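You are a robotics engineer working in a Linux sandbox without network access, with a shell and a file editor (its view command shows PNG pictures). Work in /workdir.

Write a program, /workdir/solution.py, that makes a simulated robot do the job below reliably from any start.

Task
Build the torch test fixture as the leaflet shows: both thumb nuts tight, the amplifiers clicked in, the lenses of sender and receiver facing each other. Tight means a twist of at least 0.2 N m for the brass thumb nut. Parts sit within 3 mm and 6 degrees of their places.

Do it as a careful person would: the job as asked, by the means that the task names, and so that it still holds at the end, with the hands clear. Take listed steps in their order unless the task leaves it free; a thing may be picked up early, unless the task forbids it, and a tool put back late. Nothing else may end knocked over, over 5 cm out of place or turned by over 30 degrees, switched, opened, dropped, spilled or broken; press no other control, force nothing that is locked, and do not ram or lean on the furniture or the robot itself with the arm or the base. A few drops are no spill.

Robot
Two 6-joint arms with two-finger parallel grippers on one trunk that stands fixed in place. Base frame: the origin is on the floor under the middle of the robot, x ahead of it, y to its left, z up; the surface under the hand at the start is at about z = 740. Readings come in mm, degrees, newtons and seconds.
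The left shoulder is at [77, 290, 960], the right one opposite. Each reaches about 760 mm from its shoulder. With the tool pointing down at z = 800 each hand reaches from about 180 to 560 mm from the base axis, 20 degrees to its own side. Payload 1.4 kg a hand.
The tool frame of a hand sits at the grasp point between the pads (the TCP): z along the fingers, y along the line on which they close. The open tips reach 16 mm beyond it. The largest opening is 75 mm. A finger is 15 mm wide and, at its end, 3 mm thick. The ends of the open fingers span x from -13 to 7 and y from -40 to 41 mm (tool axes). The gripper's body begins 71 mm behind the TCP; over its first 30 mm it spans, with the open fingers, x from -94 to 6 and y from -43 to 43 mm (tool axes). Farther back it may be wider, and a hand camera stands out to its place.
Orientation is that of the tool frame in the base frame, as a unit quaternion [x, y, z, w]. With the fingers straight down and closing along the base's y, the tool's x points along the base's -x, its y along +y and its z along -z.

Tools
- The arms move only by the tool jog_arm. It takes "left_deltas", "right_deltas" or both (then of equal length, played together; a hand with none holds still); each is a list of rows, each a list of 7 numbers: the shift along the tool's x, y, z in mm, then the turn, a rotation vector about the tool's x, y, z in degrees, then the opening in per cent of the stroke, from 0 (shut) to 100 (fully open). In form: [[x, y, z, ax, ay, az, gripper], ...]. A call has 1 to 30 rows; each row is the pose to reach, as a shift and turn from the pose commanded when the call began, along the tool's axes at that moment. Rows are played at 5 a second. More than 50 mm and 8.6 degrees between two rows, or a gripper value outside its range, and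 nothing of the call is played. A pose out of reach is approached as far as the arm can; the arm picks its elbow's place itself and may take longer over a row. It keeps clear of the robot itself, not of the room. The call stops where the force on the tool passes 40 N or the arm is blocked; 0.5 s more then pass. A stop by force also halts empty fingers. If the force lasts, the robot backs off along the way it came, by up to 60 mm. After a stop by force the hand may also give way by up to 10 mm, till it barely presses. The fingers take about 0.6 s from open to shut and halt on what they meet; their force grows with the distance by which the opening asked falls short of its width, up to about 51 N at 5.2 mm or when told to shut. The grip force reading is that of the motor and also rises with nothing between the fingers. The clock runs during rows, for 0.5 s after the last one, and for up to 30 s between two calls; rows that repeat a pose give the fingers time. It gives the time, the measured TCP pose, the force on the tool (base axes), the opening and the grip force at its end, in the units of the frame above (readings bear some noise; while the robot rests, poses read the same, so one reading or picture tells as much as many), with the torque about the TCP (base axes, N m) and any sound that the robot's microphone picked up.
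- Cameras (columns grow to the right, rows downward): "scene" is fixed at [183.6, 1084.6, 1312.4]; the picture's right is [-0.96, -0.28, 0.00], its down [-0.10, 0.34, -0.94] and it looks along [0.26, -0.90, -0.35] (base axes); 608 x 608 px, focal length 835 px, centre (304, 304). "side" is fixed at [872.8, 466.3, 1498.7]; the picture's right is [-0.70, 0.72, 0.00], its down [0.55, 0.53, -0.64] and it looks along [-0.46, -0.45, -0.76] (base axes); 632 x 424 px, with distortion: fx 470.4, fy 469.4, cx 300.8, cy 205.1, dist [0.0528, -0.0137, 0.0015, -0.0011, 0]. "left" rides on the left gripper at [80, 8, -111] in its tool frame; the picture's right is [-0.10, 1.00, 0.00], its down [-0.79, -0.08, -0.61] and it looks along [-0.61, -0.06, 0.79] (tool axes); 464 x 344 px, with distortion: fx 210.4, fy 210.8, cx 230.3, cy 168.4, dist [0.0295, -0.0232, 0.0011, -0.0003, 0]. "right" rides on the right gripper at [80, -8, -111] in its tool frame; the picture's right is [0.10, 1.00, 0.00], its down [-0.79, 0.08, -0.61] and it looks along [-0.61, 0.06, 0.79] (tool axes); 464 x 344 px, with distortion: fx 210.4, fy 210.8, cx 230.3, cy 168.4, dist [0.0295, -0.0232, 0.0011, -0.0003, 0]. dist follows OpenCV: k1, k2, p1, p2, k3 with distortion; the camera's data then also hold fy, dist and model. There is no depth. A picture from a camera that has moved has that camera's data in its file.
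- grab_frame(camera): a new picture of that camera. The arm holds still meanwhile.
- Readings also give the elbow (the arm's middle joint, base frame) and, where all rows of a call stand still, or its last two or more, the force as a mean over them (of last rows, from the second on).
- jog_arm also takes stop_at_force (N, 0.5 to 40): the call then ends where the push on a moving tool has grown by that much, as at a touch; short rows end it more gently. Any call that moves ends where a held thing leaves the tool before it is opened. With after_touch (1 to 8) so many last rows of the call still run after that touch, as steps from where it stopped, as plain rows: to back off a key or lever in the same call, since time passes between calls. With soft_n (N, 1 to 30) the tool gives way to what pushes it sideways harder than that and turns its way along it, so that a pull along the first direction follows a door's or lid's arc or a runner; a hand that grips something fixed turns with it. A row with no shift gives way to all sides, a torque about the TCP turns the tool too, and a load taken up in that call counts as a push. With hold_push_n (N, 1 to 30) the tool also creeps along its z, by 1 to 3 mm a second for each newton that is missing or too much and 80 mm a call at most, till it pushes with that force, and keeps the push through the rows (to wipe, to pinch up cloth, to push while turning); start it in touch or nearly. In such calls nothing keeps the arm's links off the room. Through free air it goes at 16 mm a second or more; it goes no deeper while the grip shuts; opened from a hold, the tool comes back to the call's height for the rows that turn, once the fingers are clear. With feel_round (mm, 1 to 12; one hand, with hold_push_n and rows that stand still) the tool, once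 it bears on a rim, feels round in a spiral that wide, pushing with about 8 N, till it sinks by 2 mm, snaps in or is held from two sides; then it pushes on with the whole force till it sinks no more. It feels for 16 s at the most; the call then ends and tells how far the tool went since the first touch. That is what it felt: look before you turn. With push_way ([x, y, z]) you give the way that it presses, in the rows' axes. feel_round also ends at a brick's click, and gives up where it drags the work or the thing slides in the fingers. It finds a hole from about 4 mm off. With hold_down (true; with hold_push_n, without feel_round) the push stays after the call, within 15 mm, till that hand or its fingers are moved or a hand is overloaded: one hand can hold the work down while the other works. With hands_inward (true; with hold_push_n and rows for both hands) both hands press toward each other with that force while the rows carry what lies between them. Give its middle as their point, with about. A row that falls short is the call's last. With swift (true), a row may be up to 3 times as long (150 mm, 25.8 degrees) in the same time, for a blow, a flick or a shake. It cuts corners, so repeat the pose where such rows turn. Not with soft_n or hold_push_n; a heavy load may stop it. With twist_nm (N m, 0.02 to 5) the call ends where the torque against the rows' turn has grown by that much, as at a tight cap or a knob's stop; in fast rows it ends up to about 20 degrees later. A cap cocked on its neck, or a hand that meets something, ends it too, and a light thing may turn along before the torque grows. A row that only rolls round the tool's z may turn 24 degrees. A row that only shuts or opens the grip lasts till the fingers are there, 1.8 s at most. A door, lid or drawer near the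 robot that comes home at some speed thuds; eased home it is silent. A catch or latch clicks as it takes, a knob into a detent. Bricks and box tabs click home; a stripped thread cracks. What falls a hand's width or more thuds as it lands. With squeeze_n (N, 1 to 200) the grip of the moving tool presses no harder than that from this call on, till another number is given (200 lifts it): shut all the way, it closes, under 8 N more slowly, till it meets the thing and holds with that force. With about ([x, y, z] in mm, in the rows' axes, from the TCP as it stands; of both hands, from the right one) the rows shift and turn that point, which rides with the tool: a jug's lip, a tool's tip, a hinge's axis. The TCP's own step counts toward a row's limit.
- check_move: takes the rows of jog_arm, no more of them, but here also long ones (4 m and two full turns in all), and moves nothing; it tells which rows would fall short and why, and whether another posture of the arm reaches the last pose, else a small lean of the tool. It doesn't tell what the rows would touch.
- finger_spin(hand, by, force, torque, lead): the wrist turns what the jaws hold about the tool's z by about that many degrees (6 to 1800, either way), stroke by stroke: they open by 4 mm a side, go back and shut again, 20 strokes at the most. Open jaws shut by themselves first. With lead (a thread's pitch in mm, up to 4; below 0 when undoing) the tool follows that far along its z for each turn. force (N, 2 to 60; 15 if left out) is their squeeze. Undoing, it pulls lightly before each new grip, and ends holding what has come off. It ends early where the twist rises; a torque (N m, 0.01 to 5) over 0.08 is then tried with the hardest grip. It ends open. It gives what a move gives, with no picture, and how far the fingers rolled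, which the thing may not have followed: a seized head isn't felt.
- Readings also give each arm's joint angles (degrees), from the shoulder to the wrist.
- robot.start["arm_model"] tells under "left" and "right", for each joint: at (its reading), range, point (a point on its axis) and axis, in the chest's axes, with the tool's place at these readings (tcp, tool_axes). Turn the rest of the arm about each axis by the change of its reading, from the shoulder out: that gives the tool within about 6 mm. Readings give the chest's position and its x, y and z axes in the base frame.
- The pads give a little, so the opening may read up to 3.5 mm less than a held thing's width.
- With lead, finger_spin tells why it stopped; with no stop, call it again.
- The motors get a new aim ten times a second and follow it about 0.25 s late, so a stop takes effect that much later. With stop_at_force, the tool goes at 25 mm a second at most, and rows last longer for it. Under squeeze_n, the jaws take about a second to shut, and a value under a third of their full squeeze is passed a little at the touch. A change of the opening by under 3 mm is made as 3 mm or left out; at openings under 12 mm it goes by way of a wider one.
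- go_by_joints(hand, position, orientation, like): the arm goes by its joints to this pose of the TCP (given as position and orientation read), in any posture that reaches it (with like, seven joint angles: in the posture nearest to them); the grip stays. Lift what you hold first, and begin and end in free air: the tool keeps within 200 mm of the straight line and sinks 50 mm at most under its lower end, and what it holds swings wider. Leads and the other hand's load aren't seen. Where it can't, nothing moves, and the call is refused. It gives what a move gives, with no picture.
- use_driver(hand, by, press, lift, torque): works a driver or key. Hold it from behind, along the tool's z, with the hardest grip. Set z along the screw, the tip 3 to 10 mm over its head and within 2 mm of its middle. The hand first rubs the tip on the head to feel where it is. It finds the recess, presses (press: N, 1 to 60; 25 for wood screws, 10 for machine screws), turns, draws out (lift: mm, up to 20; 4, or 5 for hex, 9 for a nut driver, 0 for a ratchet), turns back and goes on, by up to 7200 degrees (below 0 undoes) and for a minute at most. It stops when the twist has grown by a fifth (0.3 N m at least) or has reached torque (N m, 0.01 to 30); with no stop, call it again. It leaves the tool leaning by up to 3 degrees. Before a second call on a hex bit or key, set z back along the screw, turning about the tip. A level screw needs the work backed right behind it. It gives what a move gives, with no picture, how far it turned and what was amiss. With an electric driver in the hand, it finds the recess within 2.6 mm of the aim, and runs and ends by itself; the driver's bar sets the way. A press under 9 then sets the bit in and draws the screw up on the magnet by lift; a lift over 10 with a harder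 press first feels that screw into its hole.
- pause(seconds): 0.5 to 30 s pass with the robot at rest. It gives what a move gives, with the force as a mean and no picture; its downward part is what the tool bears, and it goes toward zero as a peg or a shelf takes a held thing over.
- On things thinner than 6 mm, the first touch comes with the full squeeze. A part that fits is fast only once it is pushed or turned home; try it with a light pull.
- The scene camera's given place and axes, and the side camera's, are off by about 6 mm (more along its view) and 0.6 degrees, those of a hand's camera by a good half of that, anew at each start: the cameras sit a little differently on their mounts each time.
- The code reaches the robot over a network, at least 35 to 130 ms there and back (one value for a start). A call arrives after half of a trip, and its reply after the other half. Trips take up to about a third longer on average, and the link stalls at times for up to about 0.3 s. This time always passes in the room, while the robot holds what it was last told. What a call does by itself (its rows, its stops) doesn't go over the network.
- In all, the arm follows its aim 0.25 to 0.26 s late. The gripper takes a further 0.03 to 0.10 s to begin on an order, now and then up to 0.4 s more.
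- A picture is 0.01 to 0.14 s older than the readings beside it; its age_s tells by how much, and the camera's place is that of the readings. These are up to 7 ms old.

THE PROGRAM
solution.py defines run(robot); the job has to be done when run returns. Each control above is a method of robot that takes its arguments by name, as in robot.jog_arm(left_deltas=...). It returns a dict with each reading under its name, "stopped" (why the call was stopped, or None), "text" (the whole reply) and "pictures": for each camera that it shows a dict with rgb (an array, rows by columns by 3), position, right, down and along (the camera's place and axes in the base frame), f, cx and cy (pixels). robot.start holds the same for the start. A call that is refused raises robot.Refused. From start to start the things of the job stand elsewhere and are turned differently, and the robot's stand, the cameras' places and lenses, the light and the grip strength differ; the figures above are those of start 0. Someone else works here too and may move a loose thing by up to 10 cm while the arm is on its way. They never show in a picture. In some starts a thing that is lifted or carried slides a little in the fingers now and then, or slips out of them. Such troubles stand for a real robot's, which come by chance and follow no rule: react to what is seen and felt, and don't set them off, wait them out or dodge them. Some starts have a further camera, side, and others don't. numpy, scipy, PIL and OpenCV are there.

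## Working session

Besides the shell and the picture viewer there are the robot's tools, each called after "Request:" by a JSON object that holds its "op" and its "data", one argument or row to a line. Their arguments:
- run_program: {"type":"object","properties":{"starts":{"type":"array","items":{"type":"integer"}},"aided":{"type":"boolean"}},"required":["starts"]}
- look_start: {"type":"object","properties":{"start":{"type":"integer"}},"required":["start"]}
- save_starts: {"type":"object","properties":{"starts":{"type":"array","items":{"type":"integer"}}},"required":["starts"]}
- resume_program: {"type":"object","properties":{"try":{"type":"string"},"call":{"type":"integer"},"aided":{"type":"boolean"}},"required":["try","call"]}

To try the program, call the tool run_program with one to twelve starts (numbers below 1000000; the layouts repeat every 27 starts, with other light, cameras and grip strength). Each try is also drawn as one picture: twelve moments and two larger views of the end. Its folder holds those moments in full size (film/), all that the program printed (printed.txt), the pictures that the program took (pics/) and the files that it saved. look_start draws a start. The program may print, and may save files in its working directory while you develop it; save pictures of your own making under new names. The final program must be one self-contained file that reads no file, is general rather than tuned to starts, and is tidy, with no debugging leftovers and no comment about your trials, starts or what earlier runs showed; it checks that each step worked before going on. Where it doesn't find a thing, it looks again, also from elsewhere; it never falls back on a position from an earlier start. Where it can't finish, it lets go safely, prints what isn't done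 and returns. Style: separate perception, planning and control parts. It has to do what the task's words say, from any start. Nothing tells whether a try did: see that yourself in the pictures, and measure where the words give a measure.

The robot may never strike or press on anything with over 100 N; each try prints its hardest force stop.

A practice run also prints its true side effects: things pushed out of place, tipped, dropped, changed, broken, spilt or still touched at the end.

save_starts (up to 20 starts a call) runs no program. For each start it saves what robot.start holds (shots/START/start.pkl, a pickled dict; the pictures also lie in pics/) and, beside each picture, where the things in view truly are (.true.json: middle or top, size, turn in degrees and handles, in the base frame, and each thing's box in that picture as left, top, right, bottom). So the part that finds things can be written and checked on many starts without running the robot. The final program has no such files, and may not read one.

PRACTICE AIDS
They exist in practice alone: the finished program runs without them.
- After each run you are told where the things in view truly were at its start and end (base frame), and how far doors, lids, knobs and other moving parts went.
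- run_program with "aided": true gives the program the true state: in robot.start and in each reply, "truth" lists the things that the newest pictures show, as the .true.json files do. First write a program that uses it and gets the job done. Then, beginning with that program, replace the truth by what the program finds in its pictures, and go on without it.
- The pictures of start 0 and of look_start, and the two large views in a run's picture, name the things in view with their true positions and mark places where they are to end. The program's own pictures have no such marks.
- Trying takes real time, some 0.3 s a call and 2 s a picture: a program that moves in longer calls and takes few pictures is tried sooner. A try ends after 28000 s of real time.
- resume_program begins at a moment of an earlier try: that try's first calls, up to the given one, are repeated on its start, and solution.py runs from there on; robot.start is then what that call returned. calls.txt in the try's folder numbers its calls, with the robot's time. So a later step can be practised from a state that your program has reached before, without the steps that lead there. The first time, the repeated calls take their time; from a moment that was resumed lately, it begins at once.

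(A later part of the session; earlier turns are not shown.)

```bash
cd /workdir && cat src/c_arm.py src/g_plan.py
```

```text
# ----------------------------------------------------------------------------
# The arm: six joints (yaw, shoulder, elbow, pitch, sway, roll), the same way round for both hands
# ----------------------------------------------------------------------------
HANDS = {"left": 1, "right": -1}
UPPER_ARM, FOREARM, ELBOW_BEND, WRIST_LINK = 264.0, 252.24, 13.76, 74.0
WRIST_TO_TCP = np.array([44.0, 0.0, 166.3])
JOINT_LOW = np.array([-100.0, -60, 24, -84, -84, -114])
JOINT_HIGH = np.array([100.0, 112, 168, 85, 84, 114])
STIFFNESS = np.radians([80.0, 80, 80, 10, 10, 10])
ALL_JOINTS, LIGHT_JOINTS = np.ones(6, bool), np.arange(6) != 2
SHOULDER, WRIST_JOINTS = np.arange(6) == 1, np.arange(6) > 2
DOWN = np.diag([-1.0, 1, -1])


def foot(hand):
    return np.array([60.0, 300.0 * HANDS[hand], 960.0])


def chain(q):
    """A point on each joint's axis, the axes, and the tool's pose, seen from the arm's foot."""
    q = np.asarray(q, float)
    yaw = about(2, q[..., 0])
    shoulder = yaw[..., 0] * 20
    elbow = shoulder + (yaw @ about(1, q[..., 1]))[..., 2] * UPPER_ARM
    pitch_point = elbow + (yaw @ about(1, q[..., 1] + q[..., 2] - ELBOW_BEND))[..., 2] * FOREARM
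    pitched = yaw @ about(1, q[..., 1] + q[..., 2] + q[..., 3])
    wrist = pitch_point + pitched[..., 2] * WRIST_LINK
    tool = pitched @ about(0, q[..., 4]) @ about(2, q[..., 5])
    points = np.stack([0 * wrist, shoulder, elbow, pitch_point, wrist, wrist], -2)
    axes = np.stack([yaw[..., 2], yaw[..., 1], yaw[..., 1], yaw[..., 1], pitched[..., 0], tool[..., 2]], -2)
    return points, axes, pose(wrist + tool @ WRIST_TO_TCP, tool)


def tool_at(q):
    return chain(q)[2]


def joints_for(tool):
    """The posture for each tool pose; a pose that is too far gives a straight elbow."""
    wrist = tool[..., :3, 3] - tool[..., :3, :3] @ WRIST_TO_TCP
    yaw = np.degrees(np.arctan2(wrist[..., 1], wrist[..., 0]))
    m = about(2, -yaw) @ tool[..., :3, :3]
    pitch = np.arctan2(m[..., 0, 2], m[..., 2, 2]) % (2 * np.pi)
    out = np.hypot(wrist[..., 0], wrist[..., 1]) - 20 - WRIST_LINK * np.sin(pitch)
    up = wrist[..., 2] - WRIST_LINK * np.cos(pitch)
    bend = np.arccos(np.clip((out ** 2 + up ** 2 - UPPER_ARM ** 2 - FOREARM ** 2) / (2 * UPPER_ARM * FOREARM), -1, 1))
    shoulder = np.degrees(np.arctan2(out, up) - np.arctan2(FOREARM * np.sin(bend), UPPER_ARM + FOREARM * np.cos(bend)))
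    elbow = np.degrees(bend) + ELBOW_BEND
    return np.stack([yaw, shoulder, elbow, np.degrees(pitch) - shoulder - elbow,
                     np.degrees(np.arcsin(np.clip(-m[..., 1, 2], -1, 1))),
                     np.degrees(np.arctan2(m[..., 1, 0], m[..., 1, 1]))], -1)


def joint_room(q):
    """Degrees left to the nearest joint limit."""
    return np.minimum(q - JOINT_LOW, JOINT_HIGH - q).min(-1)


def jacobian(q, point=None):
    """Shift of a point on the tool (mm) and turn of the tool (degrees) for a degree of each joint."""
    points, axes, tool = chain(q)
    point = tool[:3, 3] if point is None else point
    return np.c_[np.radians(np.cross(axes, point - points)), axes].T


def weight_torque(q):
    """The torque of the arm's own weight on each joint, roughly (N m)."""
    points, axes, tool = chain(q)
    centres = np.concatenate([(points[..., :4, :] + points[..., 1:5, :]) / 2,
                              apply(tool, np.array([(0, 0, 20), (3, 0, 70)]) - WRIST_TO_TCP)], -2)
    carried = np.triu(np.tile([0, 1.47, 0.98, 0.47, 0.4, 0.6], (6, 1)))
    levers = carried @ centres - carried.sum(1)[:, None] * points
    return np.sum(np.cross(levers, -0.00981 * EZ) * axes, -1)


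def read_joints(hand, reply):
    """The posture from all readings of a reply together, finer than the joint readings alone."""
    angles, side = reply[hand + "_joint angles"], -HANDS[hand]
    q = np.array([side * angles[0], angles[1], angles[3], angles[4], side * (angles[5] - 90), side * angles[6]])
    points, _, tool = chain(q)
    read = pose(reply[hand + "_position"] - foot(hand), Rotation.from_quat(reply[hand + "_orientation"]).as_matrix())
    elbow = jacobian(q, points[2])[:3] * [1, 1, 0, 0, 0, 0]
    rows = np.r_[np.eye(6) / 0.04, jacobian(q) / np.repeat([0.12, 0.06], 3)[:, None], elbow / 0.3]
    errors = np.r_[np.zeros(6), twist_between(tool, read) / np.repeat([0.12, 0.06], 3),
                   (reply[hand + "_elbow"] - foot(hand) - points[2]) / 0.3]
    return q + np.linalg.lstsq(rows, errors, rcond=None)[0]


def finger_balls(profile, across):
    """Balls (x, y, z, radius) that fill a finger whose pad lies in y = 0, from rows of its level, back and thickness."""
    levels, backs, thicknesses = np.array(profile).T
    balls = []
    for z in (14.7, 11, 7, 2, -4, -11, -20, -31, -44, -58):
        radius = np.interp(z, levels, thicknesses) / 2
        balls += [(x, radius, z, radius) for x in np.linspace(np.interp(z, levels, backs) + radius, 6.3 - radius, across)]
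    return np.array(balls)


FINGER = finger_balls([(-58, -95, 23), (16, -8, 3)], 5)  # with the hollow behind its curved back
FINGERTIP = finger_balls([(-30, -26, 15), (-15, -17, 9), (0, -12, 5), (16, -8, 3)], 4)[:28]  # as it looks
PALM = np.array([(x, y, -73, 6) for x in (-88, 0) for y in (-38, -19, 0, 19, 38)]
                + [(x, y, -85, 17) for x in (-77, -44, -11) for y in (-27, 27)]
                + [(-44, 0, -112, 42), (-44, 0, -160, 42)], float)
CAMERA_ARM = np.array([(80, 8, -111, 18), (54, 6, -120, 9), (32, 4, -124, 9), (12, 2, -128, 9)], float)
RADII = np.r_[FINGER, FINGER, PALM, CAMERA_ARM][:, 3]
FINGERS = np.arange(len(RADII)) < 2 * len(FINGER)
PIECES = np.repeat(range(4), [len(FINGER), len(FINGER), len(PALM), len(CAMERA_ARM)])


def gripper_balls(hand, opening):
    """The centres, in the tool's frame, of the balls that stand for the gripper at each opening."""
    centres = np.r_[FINGER, FINGER * (1, -1, 1, 1), PALM, CAMERA_ARM * (1, HANDS[hand], 1, 1)][:, :3]
    return centres + np.multiply.outer(np.asarray(opening) / 2, np.outer(np.array([1, -1, 0, 0])[PIECES], EY))


def ball_gaps(hand, tools, openings, scene, enough=12.0):
    """The room between the scene and each ball of the gripper at each pose, as far as it is less than enough."""
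    centres, gaps = apply(tools, gripper_balls(hand, openings)), np.empty((len(tools), len(RADII)))
    for balls in (RADII < 20, RADII >= 20):
        gaps[:, balls] = scene.distance(centres[:, balls], enough + RADII[balls].max()) - RADII[balls]
    return np.minimum(gaps, enough)


def body_room(hand, postures, opening):
    """The room between a hand and the robot's stand, as the robot reckons it when it keeps clear of itself."""
    points, _, tools = chain(postures)
    gaps = ball_gaps(hand, shifted(tools, foot(hand)), opening * np.ones(len(tools)), ROBOT_STAND, 32.0)
    return np.minimum(gaps.min(1, initial=32), ROBOT_STAND.distance(points[:, 3] + foot(hand), 80.0) - 45)


def drag(q):
    """The degrees by which each joint trails its aim through friction."""
    return np.array([0.35, 0.35, 0.5, 0.7, 0.85, 0.82]) + np.abs(weight_torque(q)) * (0, 0.11, 0.08, 0.5, 0, 0)


class Calibration:
    """Where a hand truly is in the fixture's frame, learnt from the places at which its camera was seen to stand."""

    OFFSET, FLEX, PLAY, STAND, MOUNT = (slice(6 * i, 6 * i + 6) for i in range(5))
    SPREAD = np.r_[[2.2] * 6, 1e-3, 0.08, 0.12, 0.4, 0.4, 1e-3, 0.15, 0.04, 0.04, 0.04, 0.1, 0.1,
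                   15, 15, 5, 0.3, 0.3, 1.0, 2.5, 2.5, 2.5, 0.3, 0.3, 0.3]
    WANDER = np.array([0.12, 0.07, 0.07, 0.12, 0.12, 0.12])

    def __init__(self, stand, mount):
        self.first_stand, self.first_mount = stand, mount
        self.camera_in_tool = mount
        self.values, self.covariance = np.zeros(30), np.diag(self.SPREAD ** 2)
        self.records, self.drift, self.anchor = [], np.zeros(6), np.zeros(6)

    @property
    def stand(self):
        return nudged(self.first_stand, self.values[self.STAND])

    @property
    def mount(self):
        return nudged(self.first_mount, self.values[self.MOUNT])

    def bend(self, torque, heading):
        return self.values[self.OFFSET] + self.values[self.FLEX] * torque + self.values[self.PLAY] * heading

    def modelled_camera(self, q, torque, heading):
        return self.stand @ tool_at(q + self.bend(torque, heading)) @ self.mount

    def camera(self, q, heading):
        nearness = np.exp(-np.sum((q - self.anchor) ** 2, -1, keepdims=True) / 25 ** 2)
        return nudged(self.modelled_camera(q, weight_torque(q), heading), self.drift * nearness)

    def tool(self, q, heading):
        return self.camera(q, heading) @ inverse(self.camera_in_tool)

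    def jacobian(self, q, point):
        """The twist about a point of the fixture's frame for a degree of each joint."""
        stand = self.stand
        return np.kron(np.eye(2), stand[:3, :3]) @ jacobian(q + self.values[self.OFFSET], apply(inverse(stand), point))

    def rough_joints(self, tools):
        return joints_for(inverse(self.stand) @ tools) - self.bend(np.array([0, 8, 5, 0.5, 0, 0]), 0)

    def joints(self, tool, heading):
        q = self.rough_joints(tool)
        for _ in range(3):
            q = q + self.rough_joints(tool) - self.rough_joints(self.tool(q, heading))
        return q

    def sensitivity(self, q, heading):
        """How the camera's pose changes with each value, and the doubt that no value explains."""
        camera = self.camera(q, heading)
        joints = self.jacobian(q, camera[:3, 3])
        slopes = np.c_[joints, joints * weight_torque(q), joints * heading,
                       carry_over(camera[:3, 3] - self.stand[:3, 3]),
                       np.kron(np.eye(2), (camera @ inverse(self.mount))[:3, :3])]
        return slopes, joints * self.WANDER ** 2 @ joints.T + doubt_of(0.3, 0.05)

    def doubt(self, q, heading):
        slopes, floor = self.sensitivity(q, heading)
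        return slopes @ self.covariance @ slopes.T + floor

    def learn(self, q, heading, fit):
        slopes, floor = self.sensitivity(q, heading)
        weight = np.linalg.solve(np.eye(6) + fit.information @ floor, fit.information)
        self.records.append((q, weight_torque(q), heading, fit.pose, weight, slopes))
        postures, torques, headings, seen, weights, slopes = map(np.array, zip(*self.records))
        for _ in range(4):
            errors = twist_between(self.modelled_camera(postures, torques, headings), seen)
            misfit = np.einsum("ni,nij,nj->n", errors, weights, errors)
            trusted = weights / (1 + misfit / max(15.0, 3 * np.median(misfit)))[:, None, None]
            weighted = np.einsum("nij,nik->njk", slopes, trusted)
            self.covariance = np.linalg.inv(np.einsum("njk,nkl->jl", weighted, slopes) + np.diag(self.SPREAD ** -2.0))
            self.values = self.values + self.covariance @ (
                np.einsum("njk,nk->j", weighted, errors) - self.values / self.SPREAD ** 2)
        self.drift, self.anchor = twist_between(self.modelled_camera(q, torques[-1], heading), fit.pose), q
# ----------------------------------------------------------------------------
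# Planning: grasps, regrasps and ways through the air
# ----------------------------------------------------------------------------
FINGER_ROOM, HOVER, MOVE_COST = 12.0, 30.0, 1.5
TALLEST_LOOSE = 845.0
CORNERS = np.r_[[0, 4, 49, 45], len(FINGER) + np.array([0, 4, 49, 45]), 2 * len(FINGER) + np.array([0, 4, 5, 9, 18])]


def tilt_of(tools):
    return angle_between(tools[..., :3, 2], -EZ)


def way_out(tools):
    """The steepest direction in which open fingers slide off a part."""
    return unit(EZ - tools[..., :3, 1] * tools[..., 2:3, 1])


def posture_costs(arm, tools):
    """How awkward each tool pose is for an arm: inf where it is out of reach."""
    q = arm.calibration.rough_joints(tools)
    room = np.minimum(joint_room(q), joint_room(arm.calibration.rough_joints(shifted(tools, HOVER * EZ))) + 2)
    reach_left = UPPER_ARM * FOREARM / (UPPER_ARM + FOREARM) * (1 - np.cos(np.radians(q[..., 2] - ELBOW_BEND)))
    cost = (0.5 * (tilt_of(tools) / 45) ** 2 + 0.6 * np.clip(1 - room / 16, 0, 1) ** 2 + 0.1 * (q[..., 5] / 100) ** 2
            + 1.3 * np.exp(-reach_left / 13) + arm.wariness(q))
    return np.where(room > 2.5, cost, np.inf)


@dataclass(eq=False)
class Spot:
    """A pose of a part, with the cost of holding it there by each hand, symmetry and grasp."""
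    pose: np.ndarray
    tools: np.ndarray
    costs: np.ndarray
    checked: bool = False

    def tool(self, hand, grasp):
        return self.tools[np.argmin(self.costs[hand, :, grasp]), grasp]


class GraspPlanner:
    """Finds the cheapest chain of grasps that takes a part to a seat, by way of rests on the mat if need be.

    If a hand holds the part, its grasp comes first among all, and is allowed a tighter fit."""

    def __init__(self, arms, bench, part, last_resorts=False):
        self.arms, self.bench, self.kind = arms, bench, part.kind
        usable = (self.kind.penalties < LAST_RESORT) | last_resorts
        self.grasps, self.penalties = self.kind.grasps[usable], self.kind.penalties[usable]
        self.widths, self.allowances = self.kind.widths[usable], np.zeros(usable.sum())
        for arm in arms:
            if arm.held is part:
                self.grasps, self.penalties = np.r_[[inverse(arm.in_hand)], self.grasps], np.r_[0, self.penalties]
                self.widths, self.allowances = np.r_[arm.opening - 3, self.widths], np.r_[2.0, self.allowances]
        self.openings, scene = np.minimum(self.widths + FINGER_ROOM, 74), bench.shape(part)
        is_floor = np.isin(scene.material, (MATERIAL["table"], MATERIAL["mat"]))
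        self.floor, self.things = scene[is_floor], scene[~is_floor]

    def spot(self, place, floor=TABLE_TOP):
        """Rates all grasps at a pose by reach, by their height over a level floor and by how the weight twists them."""
        tools = place @ self.kind.symmetries[:, None] @ self.grasps
        costs = np.full((len(self.arms),) + tools.shape[:2], np.inf)
        symmetry, grasp = np.nonzero(tools[..., 2, 2] < -0.42)
        balls = apply(tools[symmetry, grasp], gripper_balls("left", self.openings)[:, CORNERS][grasp])
        gaps = balls[..., 2] - RADII[CORNERS] - floor - np.where(FINGERS[CORNERS], 0, 3)
        clear = gaps.min(1, initial=50) + self.allowances[grasp] > 0
        symmetry, grasp = symmetry[clear], grasp[clear]
        held = tools[symmetry, grasp]
        levers = np.sum(np.cross(place[:3, 3] - (held @ pose(PAD_CENTRE))[:, :3, 3], EZ) * held[:, :3, 1], 1)
        for cost, arm in zip(costs, self.arms):
            cost[symmetry, grasp] = (posture_costs(arm, held) + self.penalties[grasp] / 2
                                     + (levers * self.kind.weight / 70) ** 2)
        return Spot(place, tools, costs)

    def check(self, spot):
        """Adds what the things round a spot cost to its grasps."""
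        for cost, arm in zip(spot.costs, self.arms):
            symmetry, grasp = np.nonzero(np.isfinite(cost))
            tools, openings = spot.tools[symmetry, grasp], self.openings[grasp]
            floor = ball_gaps(arm.hand, tools, openings, self.floor) - np.where(FINGERS, 0, 4)
            things = ball_gaps(arm.hand, tools, openings, self.things, 16.0) - np.where(FINGERS, 0.5, 4)
            aslant = (np.abs(tools[:, 2, 1]) > 0.15) & (things.min(1, initial=50) > -2)
            leaving = shifted(tools[aslant], 20 * way_out(tools[aslant]))
            things[aslant] = np.minimum(things[aslant], ball_gaps(arm.hand, leaving, openings[aslant], self.things))
            floor, things = floor.min(1, initial=50), things.min(1, initial=50)
            cost[symmetry, grasp] += np.where(np.minimum(floor, things) + self.allowances[grasp] > 0, 0.3 * np.exp(
                -np.maximum(floor, 0) / 1.5) + 1.2 * np.exp(-np.maximum(things, 0) / 3), np.inf)
        spot.checked = True

    def rests(self):
        """Spots on clear stretches of the mat, for each way up and each heading of the part."""
        points = np.mgrid[-170:51:20, -260:261:20, MAT_TOP + 12:MAT_TOP + 13].reshape(3, -1).T
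        room, spots = self.things.distance(points, 90.0), []
        merit = np.where(room > np.linalg.norm(self.kind.skin[:, :2], axis=1).max() + 14, room, -np.inf)
        between = np.mean([arm.calibration.stand[:3, 3] for arm in self.arms], 0) + 340 * EX
        merit = merit - 0.15 * np.linalg.norm((points - between)[:, :2], axis=1)
        for _ in range(4):
            point = points[np.argmax(merit)]
            if not np.isfinite(merit.max()):
                break
            merit[np.linalg.norm(points - point, axis=1) < 85] = -np.inf
            for rest in self.kind.rests:
                upright = abs(rest[2, 2]) > 0.9
                height = MAT_TOP - self.kind.shape.at(pose(rotation=rest)).lowest()
                for yaw in [0] if upright and self.kind.is_round else range(0, 360, 20):
                    place = pose((*point[:2], height), about(2, yaw) @ rest)
                    if self.things.distance(apply(place, self.kind.skin)).min() > 8:
                        spots.append(self.spot(place, MAT_TOP))
                        spots[-1].costs += 0.4 * (self.kind.is_round and not upright)
        return spots

    def chain(self, start, spots):
        """The cheapest way from a start on to spots[0], as (cost, [(hand, grasp, spot)])."""
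        while True:
            costs = np.array([spot.costs.min(1).ravel() for spot in spots])
            to_go, following = costs[0] + MOVE_COST, np.zeros(costs.shape[1], int)
            for _ in range(3):
                via = costs + (costs + to_go).min(1)[:, None] + MOVE_COST
                following, to_go = np.where(via.min(0) < to_go, via.argmin(0), following), np.minimum(to_go, via.min(0))
            here, moves = start.costs.min(1).ravel(), []
            total = np.min(here + to_go)
            if not np.isfinite(total):
                return total, []
            while not moves or moves[-1][2] is not spots[0]:
                held = np.argmin(here + to_go)
                moves.append((*divmod(held, len(self.grasps)), spots[following[held]]))
                here = costs[following[held]]
            unchecked = {spot for spot in [start] + [move[2] for move in moves] if not spot.checked}
            if not unchecked:
                return total, moves
            for spot in unchecked:
                self.check(spot)

    def route(self, start, seat):
        """The cost and the moves from a start to a seat, and the seat's spot."""
        goal = self.spot(self.bench.goal(seat))
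        goal.costs += np.maximum(tilt_of(goal.tools) - seat.steepest, 0) / 4
        cost, moves = self.chain(start, [goal])
        if cost > 2 * MOVE_COST + 1:
            cost, moves = self.chain(start, [goal] + self.rests())
        return cost, moves, goal


@dataclass
class Pick:
    """The first grasp of a part on the way to its seat, and the cost of the whole way."""
    cost: float
    arm: object
    tool: np.ndarray
    width: float


def plan_pick(arms, bench, part, seat):
    for last_resorts in (False, True):
        planner = GraspPlanner(arms, bench, part, last_resorts)
        start = planner.spot(part.pose)
        cost, moves, _ = planner.route(start, seat)
        if moves:
            hand, grasp, _ = moves[0]
            return Pick(cost, arms[hand], start.tool(hand, grasp), planner.widths[grasp])
    return None


def plan_place(arms, bench, arm, seat):
    """The pose to take a held part to next, and whether that is its seat; None if there is no way on."""
    for last_resorts in (False, True):
        planner = GraspPlanner(arms, bench, arm.held, last_resorts)
        start = Spot(None, None, np.full((len(arms), 1, len(planner.grasps)), np.inf), checked=True)
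        start.costs[arms.index(arm), 0, 0] = 0
        _, moves, goal = planner.route(start, seat)
        if moves:
            hand, grasp, spot = moves[0]
            return spot.tool(hand, grasp) @ arm.in_hand, spot is goal
    return None


def plan_rest(bench, arm):
    """A pose on the mat in which the held part can be left; None if there is none."""
    planner = GraspPlanner([arm], bench, arm.held)
    for spot in sorted(planner.rests(), key=lambda spot: spot.costs[0, :, 0].min())[:20]:
        planner.check(spot)
        if np.isfinite(spot.costs[0, :, 0].min()):
            return spot.tool(0, 0) @ arm.in_hand
    return None


def plan_stroke(arms, bench, nut):
    """The arm, its first pose about the nut's middle, and the sweep of the longest easy stroke clockwise."""
    planner, best = GraspPlanner(arms, bench, nut), (0, None)
    spot = planner.spot(pose(nut.position))
    planner.check(spot)
    for arm, costs in zip(arms, spot.costs):
        for length in range(2, 14):
            stretches = np.mean([np.roll(costs, k, 0) for k in range(length + 1)], 0)
            first = np.unravel_index(np.argmin(stretches), stretches.shape)
            merit = np.log(length) + 3 - stretches[first]
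            if merit > best[0]:
                best = merit, (arm, shifted(spot.tools[first], -nut.position), length * 360 / len(NUT.symmetries))
    return best[1]


def easing(steps):
    """Shares of a way, one a row, that speed up and slow down smoothly and take about so many rows at top speed."""
    count = int(steps) + 2
    speed = np.minimum(np.minimum(np.arange(count) + 0.5, count - np.arange(count) - 0.7), 1.5)
    return np.cumsum(speed) / speed.sum()


def eased(start, end, step):
    """Postures from start to end, one a row; step is the top speed in mm."""
    tools = tool_at(np.linspace(start, end, 5))
    twists = twist_between(tools[:-1], tools[1:])
    length = max(np.linalg.norm(twists[:, :3], axis=1).sum(), 5.5 * np.linalg.norm(twists[:, 3:], axis=1).sum())
    return start + np.outer(easing(length / step), end - start)


def way_room(arm, postures, scene, opening=None):
    """The least room between the scene and the gripper, with what it holds, at each posture."""
    tools = arm.calibration.tool(postures, 0)
    room = ball_gaps(arm.hand, tools, np.full(len(tools), opening or arm.opening), scene, 32.0).min(1)
    if arm.held:
        room = np.minimum(room, scene.distance(apply(tools @ arm.in_hand, arm.held.kind.skin)).min(1))
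    return room


def plan_hover(arm, tool, scene, opening=None, least=20):
    """The posture least far off a tool pose that gives the hand room, if it can be with the elbow as at that pose."""
    final, postures = arm.calibration.joints(tool, 0), []
    for height in range(least, least + 111, 8):
        target = shifted(tool, height * EZ + (0 if arm.held else min(height, 30) * (way_out(tool) - EZ)))
        q = arm.posture_for(target, free=LIGHT_JOINTS, weights=(1, 1, 1, 0.1, 0.1, 0.1), start=final)
        if np.linalg.norm(twist_between(arm.calibration.tool(q, 0), target)) > 3.5:
            q = arm.posture_for(target, start=final)
        postures.append((way_room(arm, q[None], scene, opening)[0] - 0.04 * height, q))
        if postures[-1][0] > 11:
            break
    return max(postures, key=lambda posture: posture[0])[1]


def plan_way(arm, goal, scene, opening=None):
    """Corner postures for a way to a goal posture that keeps clear of the scene; None if there is none.

    On a long way, an empty hand passes over all that may stand loose on the table."""
    ends, best = np.array([arm.q, goal]), (-np.inf, None)
    opening, end_tools = max(opening or 0, arm.opening), tool_at(ends)
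    end_room, levels = way_room(arm, ends, scene, opening) - 1, end_tools[:, 2, 3]
    is_long = np.linalg.norm(np.diff(end_tools[:, :2, 3], axis=0)) > 60 and not arm.held
    lowest = max(levels.min(), (TALLEST_LOOSE + 25 - arm.calibration.stand[2, 3]) if is_long else -np.inf)
    for rise, pull in ((0, 0), (20, 0), (40, 0), (65, 0), (95, 0), (110, 60), (160, 40), (200, 110)):
        tools = shifted(end_tools, np.outer(np.maximum(lowest + rise - levels, 0), EZ)
                        - pull * unit(end_tools[:, :3, 3] * (1, 1, 0)))
        corners = np.array([ends[0], *np.clip(joints_for(tools), JOINT_LOW, JOINT_HIGH), goal])
        postures = np.concatenate([eased(a, b, 9.0) for a, b in zip(corners, corners[1:])])
        away = np.linalg.norm((tool_at(postures)[:, None, :2, 3] - end_tools[:, :2, 3]), axis=2)
        wanted = np.minimum(28, (np.minimum(end_room, 14) + 0.5 * away).min(1))
        room = way_room(arm, postures, scene, opening)
        if np.min(room - wanted) > best[0] and room.min() > min(end_room.min() - 2, 6):
            best = np.min(room - wanted), corners[1:]
        if best[0] > 0:
            break
    return best[1]


def plan_view(arm, point, distance, scene, keep_out, earlier=()):
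    """The cost and posture of a clear look at a point, unlike the earlier directions of view; None if there is none."""
    bearing = point - arm.calibration.stand[:3, 3]
    yaw, tilt, stretch = np.mgrid[-105:106:15, -40:51:10, 1:1.7:0.2].reshape(3, -1)
    rotations = about(2, np.degrees(np.arctan2(bearing[1], bearing[0])) + yaw) @ about(1, -tilt) @ DOWN
    mount = arm.calibration.camera_in_tool
    sights = rotations @ mount[:3, :3] @ unit((0, -0.38, 1))
    tools = pose(point - sights * distance * stretch[:, None] - rotations @ mount[:3, 3], rotations)
    postures, eyes = arm.calibration.rough_joints(tools), apply(tools, mount[None, :3, 3])[:, 0]
    lines = point + (eyes - point)[:, None] * np.linspace(0.25, 1, 12)[:, None]
    good = np.flatnonzero((joint_room(postures) > 6) & (scene.distance(lines).min(1) > 8))
    good = good[way_room(arm, postures[good], keep_out) > 15] if len(good) else good
    if not len(good):
        return np.inf, None
    costs = 3 * (stretch - 1) + ((angle_between(sights, -EZ) - 35) / 35) ** 2 + np.abs(postures - arm.q).max(1) / 300
    costs += 2 * arm.wariness(postures)
    for sight in earlier:
        costs += 1.5 * np.exp(-(angle_between(sights, sight) / 30) ** 2)
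    best = good[np.argmin(costs[good])]
    return costs[best], postures[best]
```

```bash
cd /workdir && cat src/h_control.py src/i_workplace.py
```

```text
# ----------------------------------------------------------------------------
# Control: moving a soft arm with sticky joints
# ----------------------------------------------------------------------------
ROW_TIME, JOINT_LAG = 0.2, np.array([0.04, 0.04, 0.04, 0.25, 0.25, 0.25])
DROOP = np.array([0, 0.15, 0.25, 0, 0, 0])
SHAKE = np.array([1.9, 1.9, -1.7, -1.7, 1.45, 1.45, -1.25, -1.25, 1.1, 1.1, 0])
FULL_OPENING, FULL_SQUEEZE = 75.0, 200


class Trouble(Exception):
    """A step did not work out; the message says how."""


class Stopped(Trouble):
    """A move was cut short or refused by the robot."""


class Arm:
    """One arm: its readings, its motors' aim, and what its gripper holds."""

    def __init__(self, robot, hand):
        self.robot, self.hand, self.partner = robot, hand, None
        self.q, self.heading = read_joints(hand, robot.start), np.zeros(6)
        self.aim, self.grip, self.heard = None, FULL_OPENING, ""
        self.held, self.in_hand, self.load, self.sag = None, None, 0.0, np.zeros(6)
        self.mishaps = []
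        mount = inverse(shifted(tool_at(self.q), foot(hand))) @ View(robot.start["pictures"][hand]).given
        self.calibration = Calibration(pose(foot(hand)), mount)
        self.read(robot.start)

    @property
    def tool(self):
        return self.calibration.tool(self.q, self.heading)

    def wariness(self, postures):
        """A cost for postures near those in which something has gone wrong."""
        return sum(1.5 * np.exp(-np.sum((postures - q) ** 2, -1) / 18 ** 2) for q in self.mishaps)

    def read(self, reply):
        q = read_joints(self.hand, reply)
        self.heading = np.where(np.abs(q - self.q) > 0.25, np.sign(q - self.q), self.heading)
        self.q, self.opening, self.moment = q, reply[self.hand + "_opening"], np.array(reply[self.hand + "_moment"])
        self.angles, self.heard = reply[self.hand + "_joint angles"], self.heard + str(reply.get("heard") or "")
        if self.held:
            self.held.pose = self.tool @ self.in_hand

    def send(self, control, **arguments):
        """Calls one of the robot's controls. After a stop, the aims of both arms are unknown."""
        try:
            reply = getattr(self.robot, control)(**arguments)
        except self.robot.Refused as refusal:
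            raise Stopped(f"refused: {refusal}") from None
        self.read(reply)
        self.partner.read(reply)
        if reply["stopped"]:
            self.aim = self.partner.aim = None
            raise Stopped(reply["stopped"])

    def take_aim(self, rise=0.0):
        """Sets the motors' aim to a known posture, where the arm stands or a little above."""
        q = np.clip(joints_for(shifted(tool_at(self.q), rise * EZ)), JOINT_LOW + 1, JOINT_HIGH - 1)
        tool = shifted(tool_at(q), foot(self.hand))
        self.send("go_by_joints", hand=self.hand, position=tool[:3, 3].tolist(), like=self.angles,
                  orientation=Rotation.from_matrix(tool[:3, :3]).as_quat().tolist())
        self.aim = q

    def jog(self, moves, grips, **options):
        rows = np.c_[moves[:, :3, 3], turn_vector(moves[:, :3, :3]), np.clip(grips / FULL_OPENING, 0, 1) * 100]
        self.grip = grips[-1]
        self.send("jog_arm", **{self.hand + "_deltas": rows.tolist()}, **options)

    def play(self, aims, grips=None, **options):
        """Plays one aim a row, with more rows where a step would be too long."""
        if self.aim is None:
            self.take_aim()
        aims = np.r_[[self.aim], np.clip(aims, JOINT_LOW - 0.5, JOINT_HIGH + 0.5)]
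        tools = tool_at(aims)
        steps = twist_between(tools[:-1], tools[1:])
        cuts = 1 + np.maximum(np.linalg.norm(steps[:, :3], axis=1) // 46, np.linalg.norm(steps[:, 3:], axis=1) // 8.2)
        grips = np.repeat(np.broadcast_to(self.grip if grips is None else grips, len(steps)), cuts.astype(int))
        aims = np.concatenate([np.linspace(a, b, int(n) + 1)[1:] for a, b, n in zip(aims, aims[1:], cuts)])
        for chunk in np.array_split(np.arange(len(aims)), (len(aims) + 29) // 30):
            self.jog(inverse(tool_at(self.aim)) @ tool_at(aims[chunk]), grips[chunk], **options)
            self.aim = aims[chunk[-1]]

    def set_grip(self, opening, squeeze=FULL_SQUEEZE):
        self.jog(np.array([pose(), pose()]), np.array([opening, opening], float), squeeze_n=squeeze)

    def bearing(self, q, force, point):
        """What to add to the aim at a posture for a point of the tool to press down with a force."""
        slopes = self.calibration.jacobian(q, apply(self.calibration.tool(q, 0), point))
        return -force * np.degrees(slopes[2]) / 1000 / STIFFNESS

    def support(self, q):
        """What to add to the aim at a posture for the arm to stay there with its load."""
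        return self.sag - DROOP + (self.bearing(q, -self.load, self.in_hand[:3, 3]) if self.load else 0)

    def follow(self, way, grips=None, extra=0.0, **options):
        """Leads the joints along a way, one posture a row, far enough ahead to overcome their friction and lag."""
        steps = np.diff(np.r_[[self.q], way], axis=0)
        leading = way + np.clip(steps / 0.01, -1, 1) * drag(way) + np.array([self.support(q) for q in way]) + extra
        aims = np.r_[leading + steps * JOINT_LAG / ROW_TIME, leading[-1:], [way[-1] + self.support(way[-1]) + extra]]
        self.play(aims, None if grips is None else np.where(np.arange(len(aims)) < len(way) / 2, *grips), **options)

    def glide(self, corners, speed=32.0, grip=None):
        """Moves through corner postures, changing the grip half way; speed is in mm a row."""
        corners = np.r_[[self.q], corners]
        ways = [eased(a, b, speed) for a, b in zip(corners, corners[1:]) if np.abs(b - a).max() > 0.01]
        self.mishaps.append(corners[-1])
        self.follow(np.concatenate(ways or [corners[-1:]]), None if grip is None else (self.grip, grip))
        if np.abs(self.q - corners[-1]).max() > 3.5:
            self.settle()
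        if np.abs(self.q - corners[-1]).max() > 3.5:
            self.take_aim()
            self.follow(eased(self.q, corners[-1], 6))
        if np.abs(self.q - corners[-1]).max() > 5:
            self.aim = None
            raise Stopped("the arm did not arrive")
        self.mishaps.pop()

    def settle(self):
        """Waits until the joints have stopped creeping."""
        for _ in range(4):
            q = self.q
            self.send("pause", seconds=0.5)
            if np.abs(self.q - q).max() < 0.15:
                break

    def posture_for(self, target, point=np.zeros(3), free=ALL_JOINTS, weights=(1, 1, 1, 1, 1, 1), start=None):
        """The posture that brings the tool, above all a point of it, nearest to a target by some of the joints."""
        q, weights = np.clip(self.q if start is None else start, JOINT_LOW, JOINT_HIGH), np.array(weights, float)
        for _ in range(8):
            heading = np.where(np.abs(q - self.q) > 0.25, np.sign(q - self.q), self.heading)
            now = self.calibration.tool(q, heading) @ pose(point)
            slopes = self.calibration.jacobian(q, now[:3, 3]) * weights[:, None] * free
            step = np.linalg.solve(slopes.T @ slopes + 1e-4 * np.eye(6),
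                                   slopes.T @ (twist_between(now, target @ pose(point)) * weights))
            q = q + step / max(1, np.abs(step).max() / 12)
            free, q = free & (q >= JOINT_LOW) & (q <= JOINT_HIGH), np.clip(q, JOINT_LOW, JOINT_HIGH)
            if np.abs(step).max() < 0.02:
                break
        return q

    def error(self, target, point=np.zeros(3)):
        return twist_between(self.tool @ pose(point), target @ pose(point))

    def reach(self, target, point=np.zeros(3), speed=8.0):
        """Goes a short way to a target. The elbow, which sticks and slips most, stays put unless it is needed."""
        q = self.posture_for(target, point, LIGHT_JOINTS, (1, 1, 1, 0.2, 0.2, 0.5))
        miss = twist_between(self.calibration.tool(q, self.heading) @ pose(point), target @ pose(point))
        self.glide([q if np.linalg.norm(miss) < 2.2 else self.posture_for(target, point)], speed)

    def rise(self, height, point=np.zeros(3), speed=5.0):
        """Raises or lowers a point of the tool by the shoulder alone."""
        self.glide([self.posture_for(shifted(self.tool, height * EZ), point, SHOULDER, (0, 0, 1, 0, 0, 0))], speed)

    def trim(self, target, point=np.zeros(3), tolerance=0.6, span=0.0, tries=3):
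        """Brings a point of the tool, and a span either side of it, over its target by shaking the wrist into place."""
        for _ in range(tries):
            error = self.error(target, point)
            if np.hypot(np.linalg.norm(error[:2]), span * np.radians(error[5])) < tolerance:
                break
            q = self.posture_for(target, point, WRIST_JOINTS, (1, 1, 0.02, 0.05, 0.05, 0.3 + span / 57))
            self.play(q + self.support(q) + np.outer(SHAKE, drag(q) * WRIST_JOINTS * np.where(q > self.q, 1, -1)))
            short = np.clip(q - self.q, -1, 1) * WRIST_JOINTS
            self.sag += 0.8 * (short - np.clip(short, -0.15, 0.15)) * bool(self.held)

    def line(self, shift, point, step):
        """Postures that carry a point of the tool along a straight line."""
        start, way, length = self.tool, [self.q], np.linalg.norm(shift)
        for share in np.linspace(0, 1, int(length / step) + 2)[1:]:
            way.append(self.posture_for(shifted(start, share * shift), point, LIGHT_JOINTS if length < 15 else ALL_JOINTS,
                                        (1, 1, 1, 0.15, 0.15, 0.3), way[-1]))
        return np.array(way[1:])

    def circle(self, tool, centre, angles):
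        """Postures that swing a tool pose round the upright through a centre."""
        return self.calibration.joints(pose(centre, about(2, angles)) @ shifted(tool, -centre), 0)

    def work_down(self, way, force, point, sway, twirl=0.7):
        """Follows a way while pressing down and circling the wrist, which eases a part into its fit."""
        rows, change = np.arange(len(way)), way[-1] - self.q
        circle = np.c_[np.zeros((len(way), 3)), np.cos(rows * np.pi / 2), np.sin(rows * np.pi / 2),
                       twirl * np.cos(rows * np.pi / 3)] * np.reshape(sway, (-1, 1))
        heading = np.where(SHOULDER, 1, np.sign(change) * (np.abs(change) > 0.3) * ~WRIST_JOINTS)
        aims = (way + self.support(way[-1]) + drag(way) * heading
                + np.outer(np.minimum((rows + 1) / 2, 1) * force, self.bearing(way[-1], 1, point)))
        self.play(np.r_[aims + circle, aims[-1:]])

    def relax(self):
        """Takes all push and lift off what the hand touches."""
        self.play([self.q - DROOP])

    def let_go(self, opening):
        self.held, self.load, self.sag = None, 0.0, np.zeros(6)
        if self.aim is None:
            self.set_grip(opening)
        else:
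            self.play(np.tile(self.q - DROOP, (4, 1)), np.repeat([self.grip, opening], 2))
# ----------------------------------------------------------------------------
# Control: getting about over the bench and looking for things
# ----------------------------------------------------------------------------
PARKED, OVERLOOK = np.array([15.0, -35, 100, 80, 0, 0]), np.array([-35.0, 5, 95, 75, 0, -10])
SURVEY = ((-40, 60), (-190, 60), (-190, 200), (-120, 330), (40, 330), (110, 200), (110, 60), (-60, 200))
UNSEEN = box(0, 0, 700, 1100, TABLE_TOP, TALLEST_LOOSE, "room")
LEAFLET_ZONE = box(270, 0, 300, 600, TABLE_TOP, 1000, "room")


class Workplace:
    """The bench, the arms and the eyes together. One arm works at a time, while the other is folded away."""

    def __init__(self, robot):
        self.bench, self.arms = Bench(), [Arm(robot, hand) for hand in HANDS]
        self.arms[0].partner, self.arms[1].partner = self.arms[::-1]
        self.eyes, self.keep_out = Eyes(robot, self.bench, self.arms), [UNSEEN, LEAFLET_ZONE]

    def scene(self, arm):
        """All that an arm has to keep clear of."""
        folded = apply(arm.partner.calibration.stand, tool_at(self.parked(arm.partner))[:3, 3])
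        return union([self.bench.shape(arm.held), cylinder(*folded[:2], 220, folded[2] - 30, 1400, "room")] + self.keep_out)

    @staticmethod
    def parked(arm):
        return PARKED * (HANDS[arm.hand], 1, 1, 1, 1, 1)

    def is_parked(self, arm):
        return np.abs(arm.q - self.parked(arm)).max() < 8

    def park(self, arm):
        if not self.is_parked(arm):
            self.travel(arm, self.parked(arm))

    def travel(self, arm, posture, opening=None):
        self.park(arm.partner)
        corners = plan_way(arm, posture, self.scene(arm), opening)
        if corners is None:
            raise Trouble("there is no clear way")
        arm.glide(corners, 26 if arm.held else 34, opening)

    def withdraw(self, arm):
        """Lifts a hand clear of what is round it."""
        arm.glide([plan_hover(arm, arm.tool, self.scene(arm))], 10)

    def back_off(self):
        """Gets the hands clear after a move that was cut short."""
        for arm in self.arms:
            if not self.is_parked(arm):
                if arm.aim is None:
                    arm.take_aim(20)
                self.withdraw(arm)

    def face(self, point, distance, earlier=(), arms=None):
        """Brings a hand's camera to a new view of a point, and returns that arm; None if no view can be had."""
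        unseen = [UNSEEN] * any(part.lost and part.kind.radius > 30 for part in self.bench.parts)
        sights, plans = [unit(point - view.eye) for view in earlier if view.camera in HANDS], []
        for arm in arms or self.arms:
            cost, posture = plan_view(arm, point, distance, self.bench.shape(*self.bench.parts),
                                      union([self.scene(arm)] + unseen), sights)
            plans.append((cost + 0.7 * self.is_parked(arm), arm, posture))
        _, arm, posture = min(plans, key=lambda plan: plan[0])
        if posture is None:
            return None
        try:
            self.travel(arm, posture, FULL_OPENING)
        except Trouble:
            self.back_off()
            return None
        return arm

    def views_of(self, point, distance, count):
        """Views of a point from several sides, and those from the cameras of the room."""
        views = []
        for _ in range(count):
            arm = self.face(point, distance, views)
            views += [self.eyes.look(arm.hand)] if arm else []
        return views + [self.eyes.look(camera) for camera in self.eyes.fixed]

    def survey(self, arm, take, earlier=()):
        """Views of an arm's half of the bench."""
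        views = []
        for x, y in SURVEY:
            point = np.array([x, y * HANDS[arm.hand], MAT_TOP + 15])
            if self.face(point, 255, views[-2:] + sharpest(earlier, point, 2), [arm]):
                views.append(take(arm.hand))
        return views

    def find_fixture(self):
        """The fixture's pose in the base frame, as the cameras of the room show it, or else those of the hands."""
        for camera in self.eyes.room_cameras + list(HANDS):
            arm = self.eyes.arms.get(camera)
            if arm:
                arm.glide([OVERLOOK * (HANDS[camera], 1, 1, 1, 1, 1)])
            fixture = self.eyes.find_fixture(camera)
            if arm:
                arm.glide([self.parked(arm)])
            if fixture is not None:
                return fixture
        raise Trouble("the fixture's base is not in sight")

    def set_up(self):
        """Finds the fixture, learns the errors of arms and cameras, and takes stock of all on the bench."""
        for arm in self.arms:
            arm.glide([self.parked(arm)], 40, FULL_OPENING)
        fixture = self.find_fixture()
        for arm in self.arms:
            arm.calibration.first_stand = inverse(fixture) @ pose(foot(arm.hand))
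        self.bench.obstacles.append(ROBOT_STAND.at(inverse(fixture)))
        views = self.eyes.calibrate_room_cameras(fixture)
        for arm in self.arms:
            own = self.survey(arm, self.eyes.grab)
            if not self.eyes.calibrate(arm, own):
                own += self.survey(arm, self.eyes.grab, own)
                if not self.eyes.calibrate(arm, own):
                    raise Trouble(f"the {arm.hand} hand's camera does not make out the fixture")
            views += own
        self.bench.obstacles.append(find_leaflet(views))
        self.keep_out = []
        for part in self.bench.parts:
            sightings = Finder(views, self.bench.shape(), part.kind).search(BENCH_AREA)
            if sightings and sightings[0].belief > LEAST_BELIEF:
                part.accept(sightings[0])
        for part in self.bench.parts:
            if part.lost or part.belief < SURE_BELIEF and not self.confirm(part):
                self.find(part, views)

    def study(self, part, count):
        """Takes close views of a part from new sides, until it is sure how it lies; False if it is not there."""
        views, sighting = [], None
        for _ in range(count):
            arm = self.face(part.position, 150, views + sharpest(part.views, part.position, 1))
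            views += [self.eyes.look(arm.hand)] if arm else []
            sighting = self.eyes.sight(part, views)
            if sighting and sighting.belief > SURE_BELIEF and sighting.lead > CLEAR_LEAD:
                break
        if sighting and sighting.belief > LEAST_BELIEF:
            part.accept(sighting)
        return bool(sighting) and sighting.belief > LEAST_BELIEF

    def confirm(self, part):
        """Whether a closer look bears out a doubtful sighting."""
        if not self.study(part, 3) or part.belief < FAIR_BELIEF:
            part.lose()
        return not part.lost

    def find(self, part, views=()):
        """Looks for a lost part round where it was last, then all over the bench; False if it is nowhere."""
        def among(views, area):
            for sighting in Finder(views, self.bench.shape(), part.kind).search(area, 5)[:3]:
                if sighting.belief > LEAST_BELIEF - 0.1:
                    part.accept(sighting)
                    if self.confirm(part):
                        return True
            return False

        if views and among(views, BENCH_AREA):
            return True
        if part.pose is not None and not views:
            middle = np.r_[part.position[:2], MAT_TOP]
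            if among(self.views_of(middle, 260, 3), middle[:2] + np.array([[-135], [135]])):
                return True
        views = [view for arm in self.arms for view in self.survey(arm, self.eyes.look, views)]
        self.park(self.arms[1])
        return among(views + [self.eyes.look(camera) for camera in self.eyes.fixed], BENCH_AREA + [[-30], [30]])
```

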